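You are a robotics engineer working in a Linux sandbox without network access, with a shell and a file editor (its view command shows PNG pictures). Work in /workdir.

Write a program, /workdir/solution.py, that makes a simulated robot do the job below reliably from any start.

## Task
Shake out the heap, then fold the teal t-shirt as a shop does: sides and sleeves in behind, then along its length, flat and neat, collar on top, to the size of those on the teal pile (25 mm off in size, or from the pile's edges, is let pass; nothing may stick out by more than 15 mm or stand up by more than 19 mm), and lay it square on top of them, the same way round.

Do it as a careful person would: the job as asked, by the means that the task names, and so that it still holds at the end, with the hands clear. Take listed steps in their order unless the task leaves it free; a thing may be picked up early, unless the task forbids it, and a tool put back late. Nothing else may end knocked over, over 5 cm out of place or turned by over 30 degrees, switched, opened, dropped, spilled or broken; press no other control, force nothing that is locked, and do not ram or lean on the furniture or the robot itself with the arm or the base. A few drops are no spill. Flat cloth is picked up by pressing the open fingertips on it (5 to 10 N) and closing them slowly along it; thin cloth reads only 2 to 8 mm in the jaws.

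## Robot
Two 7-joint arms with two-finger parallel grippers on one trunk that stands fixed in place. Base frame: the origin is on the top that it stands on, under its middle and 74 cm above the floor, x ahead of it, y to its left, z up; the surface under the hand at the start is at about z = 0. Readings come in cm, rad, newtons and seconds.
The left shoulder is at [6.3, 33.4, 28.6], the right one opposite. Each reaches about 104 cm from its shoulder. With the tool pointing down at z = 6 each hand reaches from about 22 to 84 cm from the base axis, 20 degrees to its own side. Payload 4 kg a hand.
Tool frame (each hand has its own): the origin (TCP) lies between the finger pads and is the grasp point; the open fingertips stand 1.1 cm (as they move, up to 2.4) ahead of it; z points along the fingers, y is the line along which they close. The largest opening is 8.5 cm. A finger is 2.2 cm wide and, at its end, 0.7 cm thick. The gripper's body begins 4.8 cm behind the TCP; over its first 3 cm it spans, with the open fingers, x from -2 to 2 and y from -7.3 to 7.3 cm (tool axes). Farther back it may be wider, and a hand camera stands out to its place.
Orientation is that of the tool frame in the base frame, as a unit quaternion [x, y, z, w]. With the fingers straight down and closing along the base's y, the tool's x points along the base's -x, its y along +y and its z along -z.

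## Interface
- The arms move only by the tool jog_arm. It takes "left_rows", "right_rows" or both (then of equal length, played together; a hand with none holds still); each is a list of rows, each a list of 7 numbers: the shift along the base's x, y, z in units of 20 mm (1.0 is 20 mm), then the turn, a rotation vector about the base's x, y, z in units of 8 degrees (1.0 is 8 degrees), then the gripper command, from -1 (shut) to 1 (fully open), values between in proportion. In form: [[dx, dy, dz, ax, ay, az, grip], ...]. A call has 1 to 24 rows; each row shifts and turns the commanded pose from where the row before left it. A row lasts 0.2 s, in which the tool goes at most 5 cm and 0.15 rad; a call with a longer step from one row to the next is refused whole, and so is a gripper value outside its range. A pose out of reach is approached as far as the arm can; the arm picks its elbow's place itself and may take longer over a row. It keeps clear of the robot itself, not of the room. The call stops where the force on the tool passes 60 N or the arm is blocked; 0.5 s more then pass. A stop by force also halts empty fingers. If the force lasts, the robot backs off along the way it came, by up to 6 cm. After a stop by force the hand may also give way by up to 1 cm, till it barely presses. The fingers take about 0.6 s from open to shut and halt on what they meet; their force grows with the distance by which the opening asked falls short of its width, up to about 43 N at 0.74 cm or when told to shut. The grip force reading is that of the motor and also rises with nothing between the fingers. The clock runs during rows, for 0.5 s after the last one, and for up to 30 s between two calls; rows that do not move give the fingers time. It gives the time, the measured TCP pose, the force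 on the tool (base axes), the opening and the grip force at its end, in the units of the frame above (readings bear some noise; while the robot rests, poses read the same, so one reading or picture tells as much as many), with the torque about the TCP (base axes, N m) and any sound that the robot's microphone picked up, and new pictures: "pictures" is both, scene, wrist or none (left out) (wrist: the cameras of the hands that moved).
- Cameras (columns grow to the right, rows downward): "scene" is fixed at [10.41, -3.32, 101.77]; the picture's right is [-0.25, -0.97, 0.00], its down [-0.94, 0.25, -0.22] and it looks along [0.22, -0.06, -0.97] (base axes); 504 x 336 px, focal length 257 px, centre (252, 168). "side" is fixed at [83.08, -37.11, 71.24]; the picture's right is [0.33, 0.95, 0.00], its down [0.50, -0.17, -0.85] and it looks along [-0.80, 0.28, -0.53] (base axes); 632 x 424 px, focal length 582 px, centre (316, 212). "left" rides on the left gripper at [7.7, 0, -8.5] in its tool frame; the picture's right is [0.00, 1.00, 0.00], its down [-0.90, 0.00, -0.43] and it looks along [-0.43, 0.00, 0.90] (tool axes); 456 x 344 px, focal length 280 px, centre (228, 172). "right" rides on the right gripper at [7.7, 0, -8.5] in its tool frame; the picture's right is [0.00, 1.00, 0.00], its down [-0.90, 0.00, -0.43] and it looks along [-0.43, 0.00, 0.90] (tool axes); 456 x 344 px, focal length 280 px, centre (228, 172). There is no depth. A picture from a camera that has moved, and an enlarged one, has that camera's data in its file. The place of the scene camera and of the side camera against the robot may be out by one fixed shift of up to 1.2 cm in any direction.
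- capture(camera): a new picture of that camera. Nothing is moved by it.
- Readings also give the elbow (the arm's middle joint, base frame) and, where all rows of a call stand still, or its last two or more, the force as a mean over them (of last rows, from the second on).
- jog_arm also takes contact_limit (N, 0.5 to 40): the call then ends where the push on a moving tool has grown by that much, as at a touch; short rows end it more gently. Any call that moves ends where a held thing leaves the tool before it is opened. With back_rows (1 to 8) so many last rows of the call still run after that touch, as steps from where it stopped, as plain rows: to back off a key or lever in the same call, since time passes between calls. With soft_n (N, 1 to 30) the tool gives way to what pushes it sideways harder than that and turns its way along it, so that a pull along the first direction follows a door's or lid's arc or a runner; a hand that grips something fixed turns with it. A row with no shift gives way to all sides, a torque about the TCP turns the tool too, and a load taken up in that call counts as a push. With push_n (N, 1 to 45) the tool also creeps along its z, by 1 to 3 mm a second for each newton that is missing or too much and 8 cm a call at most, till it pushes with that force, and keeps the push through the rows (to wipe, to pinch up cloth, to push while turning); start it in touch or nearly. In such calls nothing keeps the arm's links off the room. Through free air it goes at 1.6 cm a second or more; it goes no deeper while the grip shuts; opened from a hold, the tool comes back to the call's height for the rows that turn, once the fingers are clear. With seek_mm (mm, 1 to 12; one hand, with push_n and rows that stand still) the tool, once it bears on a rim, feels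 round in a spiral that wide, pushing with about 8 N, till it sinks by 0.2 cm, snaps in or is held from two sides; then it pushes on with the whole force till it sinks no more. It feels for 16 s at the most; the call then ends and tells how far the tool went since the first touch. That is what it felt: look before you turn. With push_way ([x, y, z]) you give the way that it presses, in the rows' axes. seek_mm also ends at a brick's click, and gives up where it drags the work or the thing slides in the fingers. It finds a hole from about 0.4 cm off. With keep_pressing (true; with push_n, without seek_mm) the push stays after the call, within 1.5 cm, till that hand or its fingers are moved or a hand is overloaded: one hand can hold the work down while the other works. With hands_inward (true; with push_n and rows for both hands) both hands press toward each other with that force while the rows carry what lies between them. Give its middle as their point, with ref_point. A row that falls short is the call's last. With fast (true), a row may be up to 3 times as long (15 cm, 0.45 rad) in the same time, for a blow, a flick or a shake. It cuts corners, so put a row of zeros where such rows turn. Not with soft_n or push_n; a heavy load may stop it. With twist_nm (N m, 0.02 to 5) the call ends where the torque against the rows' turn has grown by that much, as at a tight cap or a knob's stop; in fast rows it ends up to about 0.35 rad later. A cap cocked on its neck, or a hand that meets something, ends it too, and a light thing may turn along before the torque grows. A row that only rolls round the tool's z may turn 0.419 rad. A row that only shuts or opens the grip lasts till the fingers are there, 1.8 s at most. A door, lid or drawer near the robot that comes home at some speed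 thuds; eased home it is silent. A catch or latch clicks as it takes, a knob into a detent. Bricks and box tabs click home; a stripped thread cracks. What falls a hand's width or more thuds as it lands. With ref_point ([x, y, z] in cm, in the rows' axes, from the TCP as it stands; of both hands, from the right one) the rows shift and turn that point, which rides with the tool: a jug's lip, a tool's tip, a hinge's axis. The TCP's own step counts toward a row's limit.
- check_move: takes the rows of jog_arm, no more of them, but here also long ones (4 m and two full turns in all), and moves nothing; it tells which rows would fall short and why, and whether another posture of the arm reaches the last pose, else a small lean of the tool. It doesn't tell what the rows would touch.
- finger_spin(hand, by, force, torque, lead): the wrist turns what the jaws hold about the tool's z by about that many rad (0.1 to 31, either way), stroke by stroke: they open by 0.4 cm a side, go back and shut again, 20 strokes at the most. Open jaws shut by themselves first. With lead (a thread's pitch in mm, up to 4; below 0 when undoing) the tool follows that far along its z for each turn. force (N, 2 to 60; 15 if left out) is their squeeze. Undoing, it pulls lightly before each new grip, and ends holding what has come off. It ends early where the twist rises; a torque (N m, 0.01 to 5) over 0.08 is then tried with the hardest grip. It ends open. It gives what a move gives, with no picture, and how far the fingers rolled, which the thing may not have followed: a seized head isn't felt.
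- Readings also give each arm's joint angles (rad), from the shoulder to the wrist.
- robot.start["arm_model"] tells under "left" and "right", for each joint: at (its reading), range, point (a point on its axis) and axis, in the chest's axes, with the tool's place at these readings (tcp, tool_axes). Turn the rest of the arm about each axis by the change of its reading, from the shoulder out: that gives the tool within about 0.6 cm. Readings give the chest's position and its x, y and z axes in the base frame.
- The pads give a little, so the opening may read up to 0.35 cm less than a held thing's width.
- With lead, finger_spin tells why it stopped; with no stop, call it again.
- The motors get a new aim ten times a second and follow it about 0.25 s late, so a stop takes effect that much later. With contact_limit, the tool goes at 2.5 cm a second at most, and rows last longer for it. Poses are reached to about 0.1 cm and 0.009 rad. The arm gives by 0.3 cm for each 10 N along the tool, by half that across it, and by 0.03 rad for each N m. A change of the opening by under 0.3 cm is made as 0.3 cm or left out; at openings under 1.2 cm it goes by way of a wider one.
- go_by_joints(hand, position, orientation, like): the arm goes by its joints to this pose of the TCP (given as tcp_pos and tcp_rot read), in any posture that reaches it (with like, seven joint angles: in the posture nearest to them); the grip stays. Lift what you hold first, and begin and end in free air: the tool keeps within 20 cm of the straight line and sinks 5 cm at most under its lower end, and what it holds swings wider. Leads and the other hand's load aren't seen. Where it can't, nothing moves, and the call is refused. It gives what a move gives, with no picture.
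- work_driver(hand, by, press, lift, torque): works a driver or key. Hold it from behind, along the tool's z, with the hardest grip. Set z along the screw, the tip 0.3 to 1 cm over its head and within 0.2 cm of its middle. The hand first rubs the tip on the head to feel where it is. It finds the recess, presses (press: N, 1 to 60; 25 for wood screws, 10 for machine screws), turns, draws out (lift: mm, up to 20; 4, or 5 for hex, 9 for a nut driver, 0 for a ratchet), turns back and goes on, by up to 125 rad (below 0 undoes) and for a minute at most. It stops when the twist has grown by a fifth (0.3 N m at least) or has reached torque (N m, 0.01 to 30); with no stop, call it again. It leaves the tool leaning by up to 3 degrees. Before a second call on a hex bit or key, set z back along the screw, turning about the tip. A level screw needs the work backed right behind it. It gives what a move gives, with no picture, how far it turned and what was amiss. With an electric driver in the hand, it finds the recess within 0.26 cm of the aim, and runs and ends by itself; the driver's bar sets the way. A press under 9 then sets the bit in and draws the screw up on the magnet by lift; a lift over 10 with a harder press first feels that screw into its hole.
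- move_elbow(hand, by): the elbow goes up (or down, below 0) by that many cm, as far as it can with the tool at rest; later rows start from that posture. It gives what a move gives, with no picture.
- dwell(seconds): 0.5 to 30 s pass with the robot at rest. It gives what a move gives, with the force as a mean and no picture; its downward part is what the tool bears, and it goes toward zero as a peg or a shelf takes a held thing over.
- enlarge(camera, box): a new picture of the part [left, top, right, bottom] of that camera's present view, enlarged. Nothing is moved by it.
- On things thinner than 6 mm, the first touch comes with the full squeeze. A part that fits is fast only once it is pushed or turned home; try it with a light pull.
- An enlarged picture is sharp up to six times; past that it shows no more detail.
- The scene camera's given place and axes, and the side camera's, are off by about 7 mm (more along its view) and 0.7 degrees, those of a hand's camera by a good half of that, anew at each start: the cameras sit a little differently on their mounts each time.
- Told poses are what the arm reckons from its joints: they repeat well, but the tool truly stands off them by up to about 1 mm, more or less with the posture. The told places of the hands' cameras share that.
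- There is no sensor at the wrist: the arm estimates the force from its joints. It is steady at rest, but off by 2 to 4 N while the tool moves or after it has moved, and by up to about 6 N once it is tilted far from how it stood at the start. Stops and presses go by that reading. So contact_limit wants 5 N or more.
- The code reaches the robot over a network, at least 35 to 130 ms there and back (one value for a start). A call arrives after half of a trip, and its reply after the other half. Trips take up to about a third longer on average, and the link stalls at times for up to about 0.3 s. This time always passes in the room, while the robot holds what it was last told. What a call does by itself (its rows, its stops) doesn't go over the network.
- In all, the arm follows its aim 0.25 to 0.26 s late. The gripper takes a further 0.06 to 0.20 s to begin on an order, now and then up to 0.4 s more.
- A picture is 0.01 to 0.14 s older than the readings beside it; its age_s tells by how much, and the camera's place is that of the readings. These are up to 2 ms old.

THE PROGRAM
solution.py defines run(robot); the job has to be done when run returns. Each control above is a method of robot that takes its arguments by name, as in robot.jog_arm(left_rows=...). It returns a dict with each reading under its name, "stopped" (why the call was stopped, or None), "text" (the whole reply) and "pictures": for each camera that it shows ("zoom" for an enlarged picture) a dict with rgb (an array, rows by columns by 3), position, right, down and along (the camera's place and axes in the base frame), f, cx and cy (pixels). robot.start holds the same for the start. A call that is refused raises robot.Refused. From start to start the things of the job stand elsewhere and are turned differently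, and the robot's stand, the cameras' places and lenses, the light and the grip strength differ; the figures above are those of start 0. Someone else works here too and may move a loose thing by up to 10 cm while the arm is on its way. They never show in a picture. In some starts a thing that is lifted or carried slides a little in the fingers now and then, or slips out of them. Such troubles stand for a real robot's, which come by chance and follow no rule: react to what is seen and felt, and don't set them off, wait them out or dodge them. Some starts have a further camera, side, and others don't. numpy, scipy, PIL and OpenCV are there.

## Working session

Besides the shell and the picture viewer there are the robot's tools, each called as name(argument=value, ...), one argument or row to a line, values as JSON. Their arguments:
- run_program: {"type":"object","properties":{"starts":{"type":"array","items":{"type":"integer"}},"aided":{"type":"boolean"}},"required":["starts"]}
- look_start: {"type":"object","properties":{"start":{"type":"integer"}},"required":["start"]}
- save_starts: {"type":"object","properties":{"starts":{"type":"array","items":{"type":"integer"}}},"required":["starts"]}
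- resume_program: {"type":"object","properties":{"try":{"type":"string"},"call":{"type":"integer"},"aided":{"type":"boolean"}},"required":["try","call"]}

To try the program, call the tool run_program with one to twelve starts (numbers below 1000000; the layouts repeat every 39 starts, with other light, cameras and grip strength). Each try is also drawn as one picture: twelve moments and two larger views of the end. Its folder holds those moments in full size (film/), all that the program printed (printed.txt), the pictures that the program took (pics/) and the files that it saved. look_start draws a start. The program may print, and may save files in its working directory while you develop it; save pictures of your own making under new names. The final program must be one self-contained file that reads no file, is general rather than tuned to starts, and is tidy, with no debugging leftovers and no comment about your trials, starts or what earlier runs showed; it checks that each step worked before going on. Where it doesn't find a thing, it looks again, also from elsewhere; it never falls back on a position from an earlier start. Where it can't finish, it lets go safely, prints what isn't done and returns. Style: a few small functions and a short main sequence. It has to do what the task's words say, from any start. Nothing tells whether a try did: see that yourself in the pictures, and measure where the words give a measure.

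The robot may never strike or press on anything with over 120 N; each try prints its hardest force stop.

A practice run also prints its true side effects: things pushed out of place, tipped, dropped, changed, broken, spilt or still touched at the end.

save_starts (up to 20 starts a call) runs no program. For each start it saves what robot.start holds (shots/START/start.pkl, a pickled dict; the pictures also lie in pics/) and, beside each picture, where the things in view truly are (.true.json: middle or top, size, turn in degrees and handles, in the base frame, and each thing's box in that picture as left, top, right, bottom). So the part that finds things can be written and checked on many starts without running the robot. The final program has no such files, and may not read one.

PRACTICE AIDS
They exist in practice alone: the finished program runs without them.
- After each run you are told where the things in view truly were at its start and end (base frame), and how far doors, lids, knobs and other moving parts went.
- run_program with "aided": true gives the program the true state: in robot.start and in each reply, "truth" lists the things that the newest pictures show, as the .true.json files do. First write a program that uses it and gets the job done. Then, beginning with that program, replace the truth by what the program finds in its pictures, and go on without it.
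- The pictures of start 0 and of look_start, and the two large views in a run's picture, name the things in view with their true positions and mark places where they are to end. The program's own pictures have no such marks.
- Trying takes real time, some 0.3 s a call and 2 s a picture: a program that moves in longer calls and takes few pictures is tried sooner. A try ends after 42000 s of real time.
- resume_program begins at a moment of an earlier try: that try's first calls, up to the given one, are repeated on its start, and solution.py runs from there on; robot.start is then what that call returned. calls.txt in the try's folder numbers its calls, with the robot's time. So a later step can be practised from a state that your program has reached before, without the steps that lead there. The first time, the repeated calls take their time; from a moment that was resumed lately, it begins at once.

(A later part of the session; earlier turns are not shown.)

```bash
cd /workdir && sed -n 420,1000p solution.py
```

```text
            for hand in hands:
                given = leg.get(hand, ())
                p, self.wish[hand], grip = given + (start[hand][0], self.wish[hand], start[hand][2])[len(given):]
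                end[hand] = (np.asarray(p, float), aim(hand, p, self.wish[hand]), grip)
            sizes = [np.linalg.norm(change(start[hand], end[hand]).reshape(2, 3), axis=1) * [2 / step, 1] for hand in hands]
            count = max(1, int(np.ceil(np.max(sizes))))
            path += [{hand: part_way(start[hand], end[hand], k / count) for hand in hands} for k in range(1, count + 1)]
        return path

    def move(self, *legs, step=4.5, misses=0):
        """Go through the legs; where a call ends early, go on from there."""
        hands = [hand for hand in HANDS if any(hand in leg for leg in legs)]
        path = self.path(hands, legs, step)
        for first in range(0, len(path) - 1, 24):
            part = path[first:first + 25]
            self.jog({hand: [[*change(a[hand], b[hand]), b[hand][2]] for a, b in zip(part, part[1:])] for hand in hands})
            off = [max(np.linalg.norm(self.pos(hand) - poses[hand][0]) for hand in hands) for poses in part]
            if off[-1] > 1.2 + misses / 2:
                require(misses < 4, "a hand does not get to its place")
                self.unwind(hands)
                return self.move(*path[first + np.argmin(off[:-1]) + 1:], step=step, misses=misses + 1)

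    def set_grip(self, hands, grip):
        self.jog({hand: [[0] * 6 + [grip]] for hand in hands}, may_stop=True)

    def squeeze(self, hands):
        """Shut anew where the fingers have halted on the cloth's bulk."""
        for opening in (0.5, 1.0, 0.5):
            weak = [hand for hand in hands if self.state[hand + "_grasp_force"] < 16]
            if weak:
                self.jog({hand: [[0] * 6 + [grip] for grip in (grip_for(opening), -1)] for hand in weak}, may_stop=True)

    def feel_height(self, hand, p):
        """The height of what lies under p, by touch."""
        self.move({hand: (at_height(p, 14), 0, -1)})
        self.jog({hand: [[0, 0, -0.25, 0, 0, 0, -1]] * 24}, may_stop=True, contact_limit=6)
        height = self.tips(hand)[2]
        self.move({hand: (at_height(p, 20),)})
        return height

    def picture(self, hand):
        return self.robot.capture(camera=hand)["pictures"][hand]

    def look(self, hand, eye, target, top=(1.0, 0.0, 0.0), grip=1.0):
        self.move({hand: (*view_pose(eye, target, top), grip)})
        return self.picture(hand)

    def search(self, hand, eyes, find):
        """Look down from one place after the other until find sees its thing in the picture."""
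        for eye in eyes:
            try:
                return find(self.look(hand, eye, at_height(eye) - [2, 0, 0], grip=-1))
            except Trouble:
                if eye is eyes[-1]:
                    raise

    def pinch(self, targets, opening, level, creep):
        """Press the open fingertips on the cloth at each hand's (place, orientation) and draw them together.

        With a unit vector for creep, the finger on that side stays where it is.
        """
        above, poses = (by_tips({hand: (at_height(p, z), rot) for hand, (p, rot) in targets.items()}, ROLL)
                        for z in level + tip_ahead(opening) + np.array([4.0, -2.0]))
        self.move({hand: (*pose, grip_for(opening)) for hand, pose in above.items()})
        self.move(poses, step=2.5)
        gaps = np.r_[np.linspace(opening, 0.75, 1 + int((opening - 0.75) / 0.8)), 0]
        while len(gaps) > 1:
            rows = [[*creep * (before - gap) / 4, 0, 0, 0, grip_for(gap)] for before, gap in zip(gaps, gaps[1:])]
            self.jog(dict.fromkeys(targets, rows), may_stop=True, push_n=7, push_way=[0, 0, -1])
            gaps = gaps[1:][gaps[1:] < max(map(self.width, targets)) + 0.4] if self.state["stopped"] else []
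        self.squeeze(targets)

    def take(self, targets, least=(), inward=STILL, opening=5.0, level=0.3, creep=STILL):
        """Pinch, and again a little farther in where the jaws hold less than least gives for that hand."""
        self.move(by_tips({hand: (at_height(p, level + 12.5), rot) for hand, (p, rot) in targets.items()}, ROLL))
        self.unwind(targets)
        for wanted in (dict(least), dict(least), {}):
            self.pinch(targets, opening, level, creep)
            self.laden |= {hand for hand in targets if self.width(hand) > wanted.get(hand, EMPTY)}
            targets = {hand: (p + inward, rot) for hand, (p, rot) in targets.items() if hand not in self.laden}
            if not targets:
                return
            opening = min(opening + 1.0, 8.4)
            self.set_grip(targets, grip_for(opening))
            self.move({hand: (self.pos(hand) + 5 * UP,) for hand in targets})
        raise Trouble("the fingers do not get hold of the cloth")

    def scoop(self, edges, heading, opening, bite, least, level=0.3):
        """Take the cloth's edge at each hand's place and give the places of the fingertips.

        One finger stands on the cloth, bite from the edge toward heading, and the other sweeps the edge up to it.
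        """
        into, rot = way(heading), pitched(heading, heading + 90, 8)
        targets = {hand: (p + (bite - opening / 2) * into, rot) for hand, p in edges.items()}
        self.take(targets, dict.fromkeys(edges, least), 0.5 * into, opening, level, into)
        return {hand: at_height(self.tips(hand)) for hand in edges}

    def release(self, hands):
        """Let go and draw back, shaking off a corner that stays caught in the left fingers."""
        self.set_grip(hands, grip_for(3.5))
        self.move({hand: (self.pos(hand) + 6 * UP,) for hand in hands},
                  {hand: (self.pos(hand) + [6.4, 0, 16], 0) for hand in hands}, step=2.5)
        for opening in (8.5, 2.0, 8.5):
            if "left" in hands and cloth_in_fingers(self.picture("left")):
                self.set_grip(["left"], grip_for(opening))
                self.shake(["left"])
            else:
                return

    def lay_edge(self, both, place, sweep, opening):
        """Let go of a held edge at place and stroke it out flat along sweep; both gives the leg for a place."""
        self.set_grip(HANDS, grip_for(opening))
        self.move(both(place), both(place + sweep), both(place + sweep + 6 * UP), step=2.5)

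    def pat(self, hand, spots, opening):
        """Set the open fingertips down on one (place, camera heading) after the other."""
        def leg(spot, rise):
            return by_tips({hand: (spot[0] + rise * UP, spot[1])}, ROLL, grip_for(opening))

        self.move(leg(spots[0], 13))
        self.move(*[leg(spot, rise) for spot in spots for rise in (7, 0, 0, 7)], leg(spots[-1], 18), step=3.5)

    def shake(self, hands):
        self.jog({hand: [[0, 0, dz, 0, 0, 0, self.grip[hand]] for dz in (-3.5, 0, 3.5, 0)] for hand in hands}, fast=True)

    def stretch(self):
        """Draw the right hand away until the cloth between the hands is taut; gives its y with the cloth just slack."""
        self.jog({"right": [[0, -0.5, 0, 0, 0, 0, -1]] * 9}, may_stop=True, contact_limit=5)
        return self.pos("right")[1] + 1.0


# ---------------------------------------------------------------- looking round

def survey(arms, pile):
    pics = [arms.look("left", at_height(pile.middle, 50) + [dx, 0, 0], pile.middle + [dx / 3 - 6, 0, 0]) for dx in (-4, 8)]
    arms.go("left", [54, pile.middle[1], 27], 0)
    return Relief(pics, pile)


def measure_pile(arms, pile):
    """Note where the pile stands now, with its size and its print; gives the picture taken of it."""
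    pic = arms.look("left", at_height(pile.middle, 58) + [2, 0, 0], pile.middle - [6, 0, 0])
    vars(pile).update(vars(box_round(Plan(pic, pile.top - 0.7).keep_pile())))
    pile.hem_y = pile.middle[1] - 23 - np.clip(pile.middle[1] - 37, 0, 2)
    pile.print = survey(arms, pile).print_place()
    return pic


def find_pile(arms):
    """The pile; top is its height by touch, far the table's far end and hem_y a free line beside it."""
    arms.go("right", [45, -50, 45], 0)
    arms.go("left", [44, 12, 48], -20)
    pile = arms.search("left", ([38, 26, 70], [46, 8, 70], [34, 44, 70], [50, 26, 70]),
                       lambda pic: box_round(Plan(pic, 3.0).keep_pile()))
    pile.top = arms.feel_height("left", pile.middle)
    pile.far = table_end(Plan(measure_pile(arms, pile), 0.0), pile.middle[1] - 32.5)
    return pile


def see_shirt(pic, pile, z=0.5):
    plan, pile_seen = Plan(pic, z), SimpleNamespace(**vars(pile))
    pile_seen.middle = pile.middle + (pile.middle - at_height(plan.eye)) * 0.5 * pile.top / (plan.eye[2] - pile.top)
    return plan.keep(~plan.inside(pile_seen, 1.5))


def overview(arms, pile):
    y = pile.hem_y - 33
    arms.move({"left": ([42, pile.middle[1] + 6, 38], -50, 1), "right": ([44, min(y, -25), 38], 0, -1)})
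    arms.unwind(["left"])
    plan = arms.search("right", ([39, y, 73], [48, y - 20, 66], [32, y + 12, 66]), lambda pic: see_shirt(pic, pile))
    arms.go("right", [46, -40, 36], -20)
    return plan


def find_tip(arms, pile, middle, leftward):
    """A place just inside the end of cloth that sticks out farthest, by preference leftward, and the way that it points."""
    eye = np.array([max(middle[0], 34), middle[1], 55])
    plan = see_shirt(arms.look("right", eye, at_height(middle) - [3, 0, 0], at_height(eye) - [6, -33, 0]), pile, 1.0)
    middle, rim = plan.xyz[plan.cloth].mean(0), plan.rim()
    reach = np.linalg.norm(rim - middle + [0, leftward, 0], axis=1) * (rim[:, 0] < pile.far - 1)
    tip = rim[np.linalg.norm(rim - rim[reach.argmax()], axis=1) < 1.5].mean(0)
    out = unit(tip - middle)
    return tip - 2.8 * out, bearing(out)


def find_collar(plan, shoulders=((3.5, -13), (3.5, 13)), near=None):
    """The middle of the collar's points, the way to the hem and the way to the far side."""
    origin, heading, score = plan.fit([shoulders[0], *COLLAR, shoulders[1]], range(63, 115, 3), near)
    require(score > 0.55, "the collar does not lie open")
    return origin, way(heading), way(heading - 90)


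# ---------------------------------------------------------------- shaking out

def level_hand(heading):
    return tool(way(heading), -UP)


def facing(hand, p, heading):
    """Of heading and its opposite, the one that puts the camera on the side away from the arm's base."""
    outward = bearing(np.subtract(p, [6, 33 * SIDE[hand], 0]))
    return outward + (heading - outward + 90) % 180 - 90


def take_tip(arms, pile, leftward):
    """Take the shirt on the table by a tip with the right hand."""
    plan = overview(arms, pile)
    p, heading = find_tip(arms, pile, plan.xyz[plan.cloth].mean(0), leftward)
    arms.take({"right": (p, facing("right", p, heading))}, inward=-1.5 * way(heading))


def catch_lowest(arms, holder, catcher):
    """Lift the shirt high with one hand, shake it and take its lowest tip with the other; gives the hanging length."""
    side = SIDE[catcher]
    arms.move({holder: (at_height(arms.pos(holder), 22),)},
              *[{holder: ([x, -8 * side, z], 30 * side)} for x, z in ((44, 60), (45, 99))])
    arms.shake([holder])
    arms.go(catcher, [58, 40 * side, 27], level_hand(-100 * side))
    top, ahead = arms.pos(holder), way(-88 * side)
    for _ in range(3):
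        arms.move({catcher: ([59, 16 * side, 27], level_hand(-115 * side), 1)})
        first = lowest_ray(arms.picture(catcher), top)
        require(np.linalg.norm(top - sum(first)) > 40, "the shirt does not hang out")
        arms.move({catcher: (sum(first) - 17 * ahead + 1.8 * UP, level_hand(-88 * side))})
        tip = meeting_point([first, lowest_ray(arms.picture(catcher), top)])
        if np.linalg.norm(tip - sum(first)) < 14:
            arms.move({catcher: (tip - 9 * ahead + 2 * UP,)}, {catcher: (tip - 0.5 * ahead + 2 * UP,)}, step=3)
            arms.set_grip([catcher], -1)
            arms.squeeze([catcher])
            if arms.width(catcher) > EMPTY:
                arms.laden.add(catcher)
                return np.linalg.norm(top - tip)
            arms.move({catcher: (tip - 15 * ahead, level_hand(-88 * side), 1)})
    raise Trouble("the lowest tip was not caught")


def lay_diagonal(arms, pile, holder, catcher):
    """Shake the shirt by the held place and the one farthest from it, lay it down and free the right hand."""
    length, side = catch_lowest(arms, holder, catcher), SIDE[catcher]
    x0, left = min(55, pile.far - 10), pile.hem_y - 1
    x1, right = max(22, x0 - 30), left - min(68, length - 7)
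    y = {"left": left, "right": right}

    def both(x, z):
        return {"left": ([x, left, z], 70), "right": ([x, right, z], 0)}

    arms.move({holder: ([44, (y[holder] - 8 * side) / 2, 80], 10),
               catcher: ([46, max(y[catcher], -35), 42], tool([0.4, -0.8 * side, -1], way(80 * side)))}, both(x0, 54))
    arms.shake(HANDS)
    arms.move(both(x0 - 1, 44), both(x1, 13))
    arms.set_grip(["right"], 0.2)
    arms.move({"right": ([x1 + 6, right + 4, 30], -10, 1)})
    require(length > 57, "the shirt was not held across its diagonal")
    return see_shirt(arms.look("right", [x0 - 3, right + 26, 54], [x0 - 9, right + 26, 0]), pile)


def bare_shoulder(arms, pile):
    """Lay the shirt down by its diagonal till a sleeve lies open on the side of the hem's corner that the left hand holds.

    Gives a place on that sleeve's shoulder and the heading to the hem.
    """
    for holder, catcher in (("right", "left"), ("left", "right")):
        plan = lay_diagonal(arms, pile, holder, catcher)
        origin, heading, score = plan.fit(SLEEVE, range(90, 181, 3))
        off = origin + LENGTH * way(heading) + HALF_HEM * way(heading - 90) - at_height(arms.pos("left"))
        if score > 0.58 and 110 < heading < 162 and np.linalg.norm(off - [-14, 0, 0]) < 15:
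            return origin + 8.8 * way(heading) + 21 * way(heading - 90), heading
    raise Trouble("no sleeve lies open")


def along_y(left, right, camera=-90, rise=0.0):
    """Legs for two hands that hold a line of the shirt across the robot."""
    return lambda x, z, back=0.0: {"left": ([x, left, z + rise], camera), "right": ([x - back, right, z], -90)}


def take_shoulder(arms, pile):
    """With the hem's corner in the left hand, take the shoulder on the same side and lift both."""
    (p, heading), left = bare_shoulder(arms, pile), pile.hem_y - 1
    arms.take({"right": (p, heading - 180)})
    arms.move({"right": (p + [-3, -6, 18], heading - 190), "left": ([33, left, 26], 70)},
              along_y(left, left - 54, 70, 1.5)(44, 59))
    return along_y(left, arms.stretch(), 70, 1.5)


def draw_over_edge(arms, pile, both):
    """Shake the shirt by the held line and draw it flat over the table's far edge, till that line is near the robot."""
    x = np.clip(max(pile.far - 52, pile.hem_y + 2), 15, 22)
    arms.move(both(46, 58))
    arms.shake(HANDS)
    back = np.clip(min(x + 52 - pile.far, (-51 - arms.pos("right")[1]) / 2), 0, 3.5)
< truncated lines 291-300 >
...(plan.edge(origin + 30 * u + 5 * far, u) - 8 * u, far)
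    half = min(half, pile.far - 4 - max(origin[0], side[0] - HALF_HEM))
    on_line = side - (HALF_HEM + 0.3 - half + 0.9 * taper) * far
    shoulder = origin + (0.42 * half) * u + half * far
    u = unit(on_line - shoulder)
    hem = plan.edge(on_line - 8 * u, u) - 2.5 * u
    require(50 < np.linalg.norm(hem - shoulder) < 63, "the shirt does not lie flat")
    both_layers = {"left": 0.265 if half < 18 else 0.21}
    arms.take({"left": (hem, bearing(-u)), "right": (shoulder, bearing(-u))}, both_layers, -1.5 * u)
    length, left = (arms.pos("left") - arms.pos("right")) @ u, pile.hem_y - 2.5
    slack = along_y(left, left - length + 1)
    arms.move(slack((shoulder[0] + hem[0]) / 2 - 6, 20), slack(48, 57))
    return along_y(left, left - length - 2)


def shake_out(arms, pile):
    """Make the shirt that the right hand holds lie flat, front up, with its collar to the right."""
    plan = draw_over_edge(arms, pile, take_shoulder(arms, pile))
    if area(plan.yellow) < 12:
        plan = draw_over_edge(arms, pile, take_far_line(arms, pile, plan, 20.2))
    require(area(plan.yellow) >= 12, "the shirt does not lie front up")
    return plan


# ---------------------------------------------------------------- folding

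def fold_first_side(arms, pile, plan):
    """Lift the shirt by its first crease and lay it on its front, which leaves that side and its sleeve folded in."""
    return draw_over_edge(arms, pile, take_far_line(arms, pile, plan, pile.width / 2 - 0.7, 1.4))


def sleeve_end(plan, pile, origin, u, far):
    """The edge of the far sleeve beside its tip, or as far out as a finger can stand on the table."""
    cloth = plan.xyz[plan.cloth]
    cloth = cloth[(cloth[:, 0] < pile.far - 2.7) & ((cloth - origin) @ u < 34)]
    along, out = (cloth - origin) @ u, (cloth - origin) @ far
    tip = along[out > out.max() - 1.5]
    return origin + min(tip.min() + 2.5, tip.mean()) * u + (out.max() - 0.4) * far


def fold_second_side(arms, pile, plan):
    """Fold the far side and its sleeve in, a little more at the hem, which is to lie hidden."""
    origin, u, far = find_collar(plan, ((4.3, -15), (3.0, 12)))
    near = [plan.edge(origin + d * u, -far) for d in (9, 59)]
    corner = plan.edge(plan.edge(origin + 40 * u + 14 * far, u) - 2.6 * u, far)
    edges = {"right": sleeve_end(plan, pile, origin, u, far), "left": corner}
    require(abs((origin - near[0]) @ far - pile.width / 2 + 1) < 3.5
            and abs((corner - near[1]) @ far - HALF_HEM - pile.width / 2) < 6, "the first side is not folded in")
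    heading = bearing(near[1] - near[0]) - 90
    far = way(heading)
    tips = arms.scoop(edges, heading + 180, opening=4.6, bite=3.3, least=0.13)
    beyond = {hand: (p - near[0]) @ far - pile.width + 1.5 + 2.7 * ((p - origin) @ u - 6) / 59 for hand, p in tips.items()}

    def both(share, shift=STILL):
        leg = {}
        for hand, p in tips.items():
            r = beyond[hand] - 0.8 * share
            z = 0.8 + 1.5 * share + 0.8 * max(r, 4) * np.sin(np.pi * share)
            leg[hand] = (p + (r * np.cos(np.pi * share) - beyond[hand]) * far + z * UP + shift,
                         pitched(heading, heading - 90, 33 * share - 8))
        return by_tips(leg, ROLL)

    arms.move(*[both(k / 6) for k in range(1, 7)], step=3.5)
    arms.lay_edge(lambda shift: both(1, shift), STILL, -5 * far, 4.0)
    plan = overview(arms, pile)
    strip = box_round(plan)
    require(abs(strip.width + 2 - pile.width) < 5 and abs(strip.length - LENGTH) < 5, "the second side is not folded in")
    return plan


def take_corners(arms, plan, middle, u, far_hand, side_in, **scoop):
    """Take the end that lies from middle along u, side_in from its corners.

    Gives the middle between the hands and the way from the right one to the left.
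    """
    end, edges = plan.edge(middle, u), {}
    for hand in HANDS:
        out = way(bearing(u) - 90) * (1 if hand == far_hand else -1)
        side = plan.edge(end - 4.5 * u + 6 * out, out)
        edges[hand] = plan.edge(side - 2.5 * out - 3 * u, u) + (2.5 - side_in) * out
    spare = max(0, 19 - np.linalg.norm(np.subtract(*edges.values()))) / 2 * unit(np.subtract(*edges.values()))
    tips = list(arms.scoop({hand: p + SIDE[hand] * spare for hand, p in edges.items()}, bearing(-u), **scoop).values())
    return np.mean(tips, 0), np.subtract(*tips)


def fold_length(arms, pile, plan):
    """Take the strip's hem, draw the strip along the table and lay the hem on the shoulders; gives where it then lies."""
    origin, u, far = find_collar(plan)
    high, low = (np.mean([plan.edge(origin + d * u + 6 * far * (s > 0), s * far) for s in (1, -1)], 0) for d in (8, 62))
    hem = see_shirt(arms.look("left", low + [6, 4, 42], low + [-1, 4, 0]), pile)
    middle, across = take_corners(arms, hem, low, unit(low - high), "right", 2.7,
                                  opening=4.0, bite=3.2, least=0.14, level=0.6)
    half = np.linalg.norm(across) / 2
    x, y = min(42, pile.far - 17), min(pile.middle[1] - 52, -22)

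    def both(p, heading=-90, pitch=0):
        return by_tips({hand: (p - SIDE[hand] * (half + 0.3) * way(heading + 90), pitched(heading, heading + 90, tilt))
                        for hand, tilt in zip(HANDS, (max(pitch, -10), pitch))})

    arms.move(both([x, middle[1] + 4, 12.5]), both([x + 1, y + 46, 29.5], pitch=-15))
    arms.move(both([x, y + 35, 27.5], -93), both([x - 1, y + 26, 23.5], -95), both([x - 1, y + 18, 18.5], -95), step=3.5)
    origin = find_collar(see_shirt(arms.picture("right"), pile, 0.2), ((3.0, -12), (3.0, 12)), np.array([x - 3, y - 2, 0]))[0]
    u = unit([x + 2.5, y + 46, 0] - origin)
    last = origin + (2 * pile.length - LENGTH + 3.7) * u + 1.0 * way(bearing(u) + 90) + 2.5 * UP
    arms.move(both(last + 4 * u + 7 * UP, bearing(-u), -8), both(last, bearing(-u), -25), step=3)
    arms.lay_edge(lambda p: both(p, bearing(-u), -25), last, -5 * u, 4.0)
    return origin + pile.length / 2 * u, u


def check_packet(arms, pile, middle, u):
    """The folded shirt's rectangle on the table, with its heading from the collar to the fold, and its plan."""
    arms.move({"right": ([46, -48, 24], 0, 1), "left": ([38, middle[1], 24], 0, 1)})
    plan = see_shirt(arms.look("left", at_height(middle, 50) + [2, 0, 0], middle - [4, 0, 0]), pile, 1.3)
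    box = box_round(plan)
    box.heading = bearing(way(box.heading) * np.sign(way(box.heading) @ u))
    require(abs(box.length - pile.length) < 5 and abs(box.width + 1.5 - pile.width) < 5,
            "the folded shirt is not of the pile's size")
    return box, plan


# ---------------------------------------------------------------- laying it on the pile

def stand_back(arms, pile):
    arms.move({"right": ([42, -25, 35], 10, 1), "left": ([42, pile.middle[1] + 4, 35], 0, 1)})


def lay_on_pile(arms, pile, box, plan):
    """Lift the folded shirt by the corners of its fold, turn its front to the robot and lay it on the pile, collar first."""
    with suppress(Trouble):
        measure_pile(arms, pile)
    u, e, bite, turn = way(box.heading), way(pile.heading), 4.0, box.heading - 180
    collar = box.middle - box.length / 2 * u
    with suppress(Trouble):
        collar = find_collar(plan, ((3.0, -12), (3.0, 12)))[0]
    arms.move({"left": (at_height(box.middle + 17 * u, 24) + [12, 0, 0], 0, 1)})
    middle, across = take_corners(arms, plan, box.middle, u, "left", 3.3, opening=6.0, bite=bite, least=0.44, level=1.1)
    reach = np.linalg.norm(pile.middle - [6, -33, 0])
    half, skew = np.linalg.norm(across) / 2, np.clip(0.6 * (collar - middle) @ unit(across) - 0.05 * (reach - 74.5), -2, 2)
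    hang, lifted, square = pile.top + box.length + 2.5 - bite, middle - 12 * u, pile.heading + 2.2 * skew - 1.9
    start = pile.middle - 16.6 * e - (0.45 * skew + 0.3) * way(pile.heading + 90)
    last = pile.middle + (box.length / 2 + 1.9 - bite) * e - 0.2 * way(pile.heading + 90) + (pile.top + 2) * UP

    def both(p, heading=square, pitch=-25):
        return by_tips({hand: (p + SIDE[hand] * (half + 0.2) * way(heading + 90), pitched(heading, heading + 90, pitch))
                        for hand in HANDS}, PITCH if p[2] < 20 else None)

    arms.move(both(middle - u + 12 * UP, turn, 0), both(middle - 7 * u + 26 * UP, turn, 0), step=3)
    arms.move(*[both(lifted + (start - lifted) * [share ** 2, share, 0] + (hang + 4.5) * UP,
                     turn + (square - turn) * turned, -25 * share ** 2)
                for share, turned in ((0, 0.25), (0.25, 0.5), (0.5, 0.75), (0.75, 1), (0.95, 1), (1, 1))], step=3.5)
    arms.move(*[both(start + ahead * e + (hang - down) * UP) for ahead, down in ((2, 0), (7.5, 6.5), (15.5, 13.5))],
              both(last - 9 * e + 9.5 * UP), both(last - 3 * e + 3 * UP), both(last), step=2.8)
    arms.lay_edge(lambda p: {hand: (q + 2.2 * (0.42 + rot.apply(UP) @ e) * UP, rot) for hand, (q, rot) in both(p).items()},
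                  last, 5 * e, 4.5)
    arms.move(both(at_height(last - 4 * e, 24)))
    stand_back(arms, pile)


# ---------------------------------------------------------------- making it neat

def tuck_in(arms, pile, relief, least):
    """Push the sides in between the shut hands where one reaches out over the pile by more than least."""
    overhang, u = relief.overhang(pile).clip(0), relief.u[:, 0]
    rows, clear = np.sort(peaks(overhang.max(0) * (abs(u - 1.5) < 15), u[:, None], least, 2.6), None), overhang.max(1) + 3

    def both(row, out, rise):
        middle = at_height(pile.middle + u[row] * way(pile.heading), pile.top + rise)
        return by_tips({hand: (middle + SIDE[hand] * v * way(pile.heading + 90), pile.heading)
                        for hand, v in zip(HANDS, np.full(2, pile.width / 2) + out)}, ROLL, -1)

    def stroke(row):
        out = overhang[:, row - 3:row + 4].max(1)
        inner = 0.7 - np.minimum(out + 0.9 * (out > least), 2.3)
        return [both(row, *place) for place in ((clear, -1), (1.6, 0.4), (inner, 0.4), (inner, 0.4), (clear, 0.4))]

    if len(rows):
        with suppress(Trouble):
            arms.move(both(rows[0], clear, 14))
            arms.unwind(HANDS)
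            arms.move(*[leg for row in rows for leg in stroke(row)], both(rows[-1], clear, 16), step=2.5)
        stand_back(arms, pile)


def pat_lumps(arms, pile, relief, least, opening):
    """Press down what stands up by more than least, with the fingertips along the nearest edge."""
    cells = peaks(relief.excess(pile), relief.xyz, least, 3.5)
    if cells:
        order = sorted((abs(relief.u[c]) > max(11, abs(relief.v[c]) + 3), relief.u[c] + 3 * relief.v[c], c) for c in cells)
        arms.pat("left", [(at_height(1.025 * relief.xyz[c] - 0.025 * pile.middle, pile.top + 0.9),
                           pile.heading - (0 if across else 90)) for across, _, c in order], opening)


def tidy(arms, pile):
    """Pat the laid shirt flat and tuck its sides in, by turns; gives the last look at the pile."""
    relief = survey(arms, pile)
    for mend, *how in ((pat_lumps, 0.5, 4.5), (tuck_in, 0.45), (pat_lumps, 0.6, 1.5), (tuck_in, 1.0), (pat_lumps, 0.8, 4.5),
                       (tuck_in, 1.4), (pat_lumps, 1.0, 1.5), (pat_lumps, 1.2, 4.5), (pat_lumps, 1.4, 1.5)):
        before = arms.state
        with suppress(Trouble):
            mend(arms, pile, relief, *how)
        if arms.state is not before:
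            relief = survey(arms, pile)
    return relief


def faults(relief, pile):
    """The measures of the laid shirt that are off by more than is let pass."""
    shirt, shift = relief.shirt_on(pile), relief.print_place() - pile.print
    left, right = relief.overhang(pile)[:, abs(relief.u[:, 0] - 1.5) < pile.length / 2 - 5]
    end = np.where(shirt, relief.u, 0)[:, abs(relief.v[0]) < pile.width / 2 - 4].max(0) - pile.length / 2
    bulge = max((edge - np.polyval(np.polyfit(range(len(edge)), edge, 1), range(len(edge)))).max()
                for edge in (left, right, end))
    measures = {"collar": (shift + 1.6, 2.5), "fold": (end.max() - 0.9, 2.5), "length": (end.max() - shift - 2.6, 2.5),
                "left side": (left.max(), 2.5), "right side": (right.max(), 2.5), "width": ((left + right).max() - 0.3, 2.5),
                "outline": (bulge, 1.5), "height": (relief.excess(pile).max() + 0.3, 1.9)}
    return [f"the {name} is off by {abs(off):.1f} cm" for name, (off, most) in measures.items() if abs(off) > most]


# ---------------------------------------------------------------- starting over

def put_down(arms, pile):
    """Free both hands. One that holds the shirt lays it on the table, the held place leftmost."""
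    holder = min(arms.laden, default=None)
    for hand in HANDS:
        if hand != holder:
            arms.set_grip([hand], 1)
            with suppress(Trouble):
                arms.move({hand: (at_height(arms.pos(hand), max(arms.pos(hand)[2], 24)),)})
            arms.park(hand)
    if holder:
        x = min(46, pile.far - 15)
        places = (at_height(arms.pos(holder), 45), [x, -8, 80], [x, -24, 80], [x, -24, 45], [x - 17, -8, 5])
        with suppress(Trouble):
            arms.move({holder: (places[0],)}, *[{holder: (p, 0)} for p in places[1:]])
            arms.release([holder])
        arms.laden.clear()
        put_down(arms, pile)


def take_again(arms, pile):
    """Take the shirt anew with the right hand: by the collar's end if it lies on the pile, else by a tip."""
    leftward = 8 if arms.laden else -8
    put_down(arms, pile)
    relief = survey(arms, pile)
    raised = ndimage.binary_erosion(relief.cloth & (relief.z > pile.top + 0.6), iterations=5)
    if area(raised) < 40:
        return take_tip(arms, pile, leftward)
    collar = pile.middle + (1.8 - pile.length / 2) * way(pile.heading) - 7 * way(pile.heading + 90)
    p = min(relief.xyz[raised], key=lambda p: np.linalg.norm(p - collar))
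    p += unit(collar - p) * min(3.5, np.linalg.norm(collar - p))
    arms.park("left")
    arms.go("right", [44, 0, 32], 50)
    arms.take({"right": (p, pile.heading + 70)}, inward=2 * way(pile.heading), level=pile.top + 1.5)


# ---------------------------------------------------------------- the job

def run(robot):
    arms, pile = Arms(robot), None
    for _ in range(ROUNDS):
        try:
            if pile:
                take_again(arms, pile)
            else:
                pile = find_pile(arms)
                take_tip(arms, pile, 0)
            plan = shake_out(arms, pile)
            plan = fold_first_side(arms, pile, plan)
            plan = fold_second_side(arms, pile, plan)
            lay_on_pile(arms, pile, *check_packet(arms, pile, *fold_length(arms, pile, plan)))
            amiss = faults(tidy(arms, pile), pile)
            break
        except (Trouble, ValueError, robot.Refused) as trouble:
            amiss = [str(trouble)]
    with suppress(Trouble, robot.Refused):
        put_down(arms, pile)
    print("Not done: " + "; ".join(amiss) if amiss else "The shirt lies folded on the pile.")
```

```bash
cd /workdir && cat tools/judge.py && ls runs | tail -15 && ls runs/027_start388 && cat runs/027_start388/printed.txt | tail -20
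```

```text
"""judge.py RUN: log-free measures of every survey + ortho of the end against the true pile box (red) and the 2.5 band (yellow)"""
import sys,os,pickle; sys.path.insert(0,os.path.dirname(__file__))
from rp import *
from multiprocessing import Pool
G={}; exec(''.join(open(f'/workdir/src/{n}.py').read() for n in ('core','arms','main')),G); way=G['way']; M=[]
G['note']=lambda tag,**k:M.append(k)
def true_pile(sid):
    for f in glob.glob('/workdir/runs/02[2-9]_start*/log.txt'):
        if int(f.split('start')[-1].split('/')[0])%39==sid%39:
            P=eval(re.search(r'## true (.*)',open(f).read()).group(1))
            if P: c,yaw=max(P,key=lambda p:p[0][2]); return np.array(c),(yaw+180)%180-90
    for f in glob.glob(f'/workdir/shots/{sid%39}/pics/*.true.json'):
        for t in json.load(open(f))['things']:
            if t['name'].startswith('folded') and t['centre'][2]>2: return np.array(t['centre']),(t['yaw']+180)%180-90
def one(a):
    run,sid=a; c,h=true_pile(sid)
    files=sorted(glob.glob(f'/workdir/runs/{int(run):03d}_start{sid}/pics/*_left.png'),key=lambda f:int(os.path.basename(f).split('_')[0]))
    C=[load(f) for f in files]; k=max(i for i,p in enumerate(C) if abs(p['position'][2]-58)<1.5 and np.hypot(*(p['position'][:2]-c[:2]))<5)
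    pile=G['box_round'](G['Plan'](C[k],3.1).keep_pile()); pile.top=3.8; base=G['Relief'](C[k+1:k+3],pile); pile.print=base.print_place()
    dz=np.median(base.z[(abs(base.u)<10)&(abs(base.v)<10)])-3.85
    out=[f"{sid} pile err u {(pile.middle-c)@way(h):.1f} v {(pile.middle-c)@way(h+90):.1f} h {pile.heading-h:.1f} size {pile.length:.1f} {pile.width:.1f} stereo bias {dz:.1f}"]; seq=[]
    for i in range(k+3,len(C),2):
        rel=G['Relief'](C[i:i+2],pile); G['faults'](rel,pile); ex=rel.excess(pile)
        out.append('    '+' '.join(f'{a[:6]}={b:.1f}' for a,b in M[-1].items())+f' top={rel.z.flat[ex.argmax()]-dz:.1f} printv={rel.v[rel.yellow].mean()-base.v[base.yellow].mean():.1f}')
    def orth(cam,z,res):
        U,V=np.meshgrid(np.arange(23,-23,-res),np.arange(19,-19,-res),indexing='ij')
        X=np.r_[pile.middle[:2],z]-0.27*way(h)-0.19*way(h+90)+U[...,None]*way(h)+V[...,None]*way(h+90); uv=project(cam,X).astype(np.float32)-0.5
        im=cv2.remap(cam['rgb'],uv[...,0],uv[...,1],cv2.INTER_CUBIC).astype(float); im=np.uint8(np.clip(im*150/np.median(im[(abs(U)<10)&(abs(V)<10)][:,1]),0,255))
        for du,dv,col in ((18.6,14.3,(255,0,0)),(21.1,16.8,(255,140,0)),(16.1,11.8,(255,255,0))):
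            for s in (1,-1): im[int((23-s*du)/res),::3]=col; im[::3,int((19-s*dv)/res)]=col
        cv2.putText(im,f'{sid}',(3,16),0,0.6,(255,0,255),2); return im
    return '\n'.join(out),orth(C[-2],4.6,0.085),[orth(p,4.6,0.16) for p in C[k+3::2]],(sid,pile,C[k:])
if __name__=='__main__':
    R=Pool(2).map(one,[(sys.argv[1],s) for s in sids(sys.argv[1])])
    for r in R: print(r[0])
    save('/workdir/view/a.png',tile([r[1] for r in R],4)); pickle.dump(R,open(f'/workdir/old/judge{int(sys.argv[1])}.pkl','wb'))
026_start343
026_start348
026_start350
027_start351
027_start353
027_start357
027_start364
027_start370
027_start372
027_start373
027_start377
027_start379
027_start381
027_start384
027_start388
calls.txt
film
film.png
pics
printed.txt
solution.py
The shirt lies folded on the pile.
```

```bash
cd /workdir && sed -n 704,726p solution.py; cat tools/final.py; nproc; cat tools/ends.py
```

```text
def draw_over_edge(arms, pile, both):
    """Shake the shirt by the held line and draw it flat over the table's far edge, till that line is near the robot."""
    x = np.clip(max(pile.far - 52, pile.hem_y + 2), 15, 22)
    arms.move(both(46, 58))
    arms.shake(HANDS)
    back = np.clip(min(x + 52 - pile.far, (-51 - arms.pos("right")[1]) / 2), 0, 3.5)
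    arms.move(both(pile.far + 8, 54), both(pile.far + 9, 27), both(pile.far - 11, 20),
              both(x + 3, 7, back), both(x, 3.5, back))
    arms.release(HANDS)
    return overview(arms, pile)


def take_far_line(arms, pile, plan, half, taper=0.0):
    """Pinch the flat shirt at the shoulder, half from its middle, and at the hem, nearer by taper, and lift that line."""
    origin, u, far = find_collar(plan, ((4.3, -15), (3.5, 13)))
    side = plan.edge(plan.edge(origin + 30 * u + 5 * far, u) - 8 * u, far)
    half = min(half, pile.far - 4 - max(origin[0], side[0] - HALF_HEM))
    on_line = side - (HALF_HEM + 0.3 - half + 0.9 * taper) * far
    shoulder = origin + (0.42 * half) * u + half * far
    u = unit(on_line - shoulder)
    hem = plan.edge(on_line - 8 * u, u) - 2.5 * u
    require(50 < np.linalg.norm(hem - shoulder) < 63, "the shirt does not lie flat")
    both_layers = {"left": 0.265 if half < 18 else 0.21}
"""build the final program (no notes, no dev part) into the given file"""
import sys,re
s=''.join(open(f'/workdir/src/{n}.py').read() for n in ('core','arms','main'))
s=''.join(l for l in s.splitlines(True) if not re.match(r'\s*note\(',l)).replace('def do_job(robot)','def run(robot)')
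compile(s,'solution.py','exec'); assert 'note(' not in s and 'V.' not in s
open(sys.argv[1],'w').write(s)
2
"""ends.py RUN: last left picture of every try (log-free)"""
import sys,os; sys.path.insert(0,os.path.dirname(__file__))
from rp import *
run=sys.argv[1]; ims=[]
for sid in sids(run):
    d=f'/workdir/runs/{int(run):03d}_start{sid}'
    files=sorted(glob.glob(d+'/pics/*_left.png'),key=lambda f:int(os.path.basename(f).split('_')[0]))
    im=load(files[-1])['rgb'][5:290,100:360].astype(float); im=np.uint8(np.clip(im*150/np.median(im[100:200,80:160,1]),0,255))
    im=cv2.resize(im,None,fx=1.75,fy=1.75,interpolation=cv2.INTER_CUBIC); cv2.putText(im,str(sid),(3,16),0,0.6,(255,0,255),2); ims.append(im)
save('/workdir/view/a.png',tile(ims,4))
```

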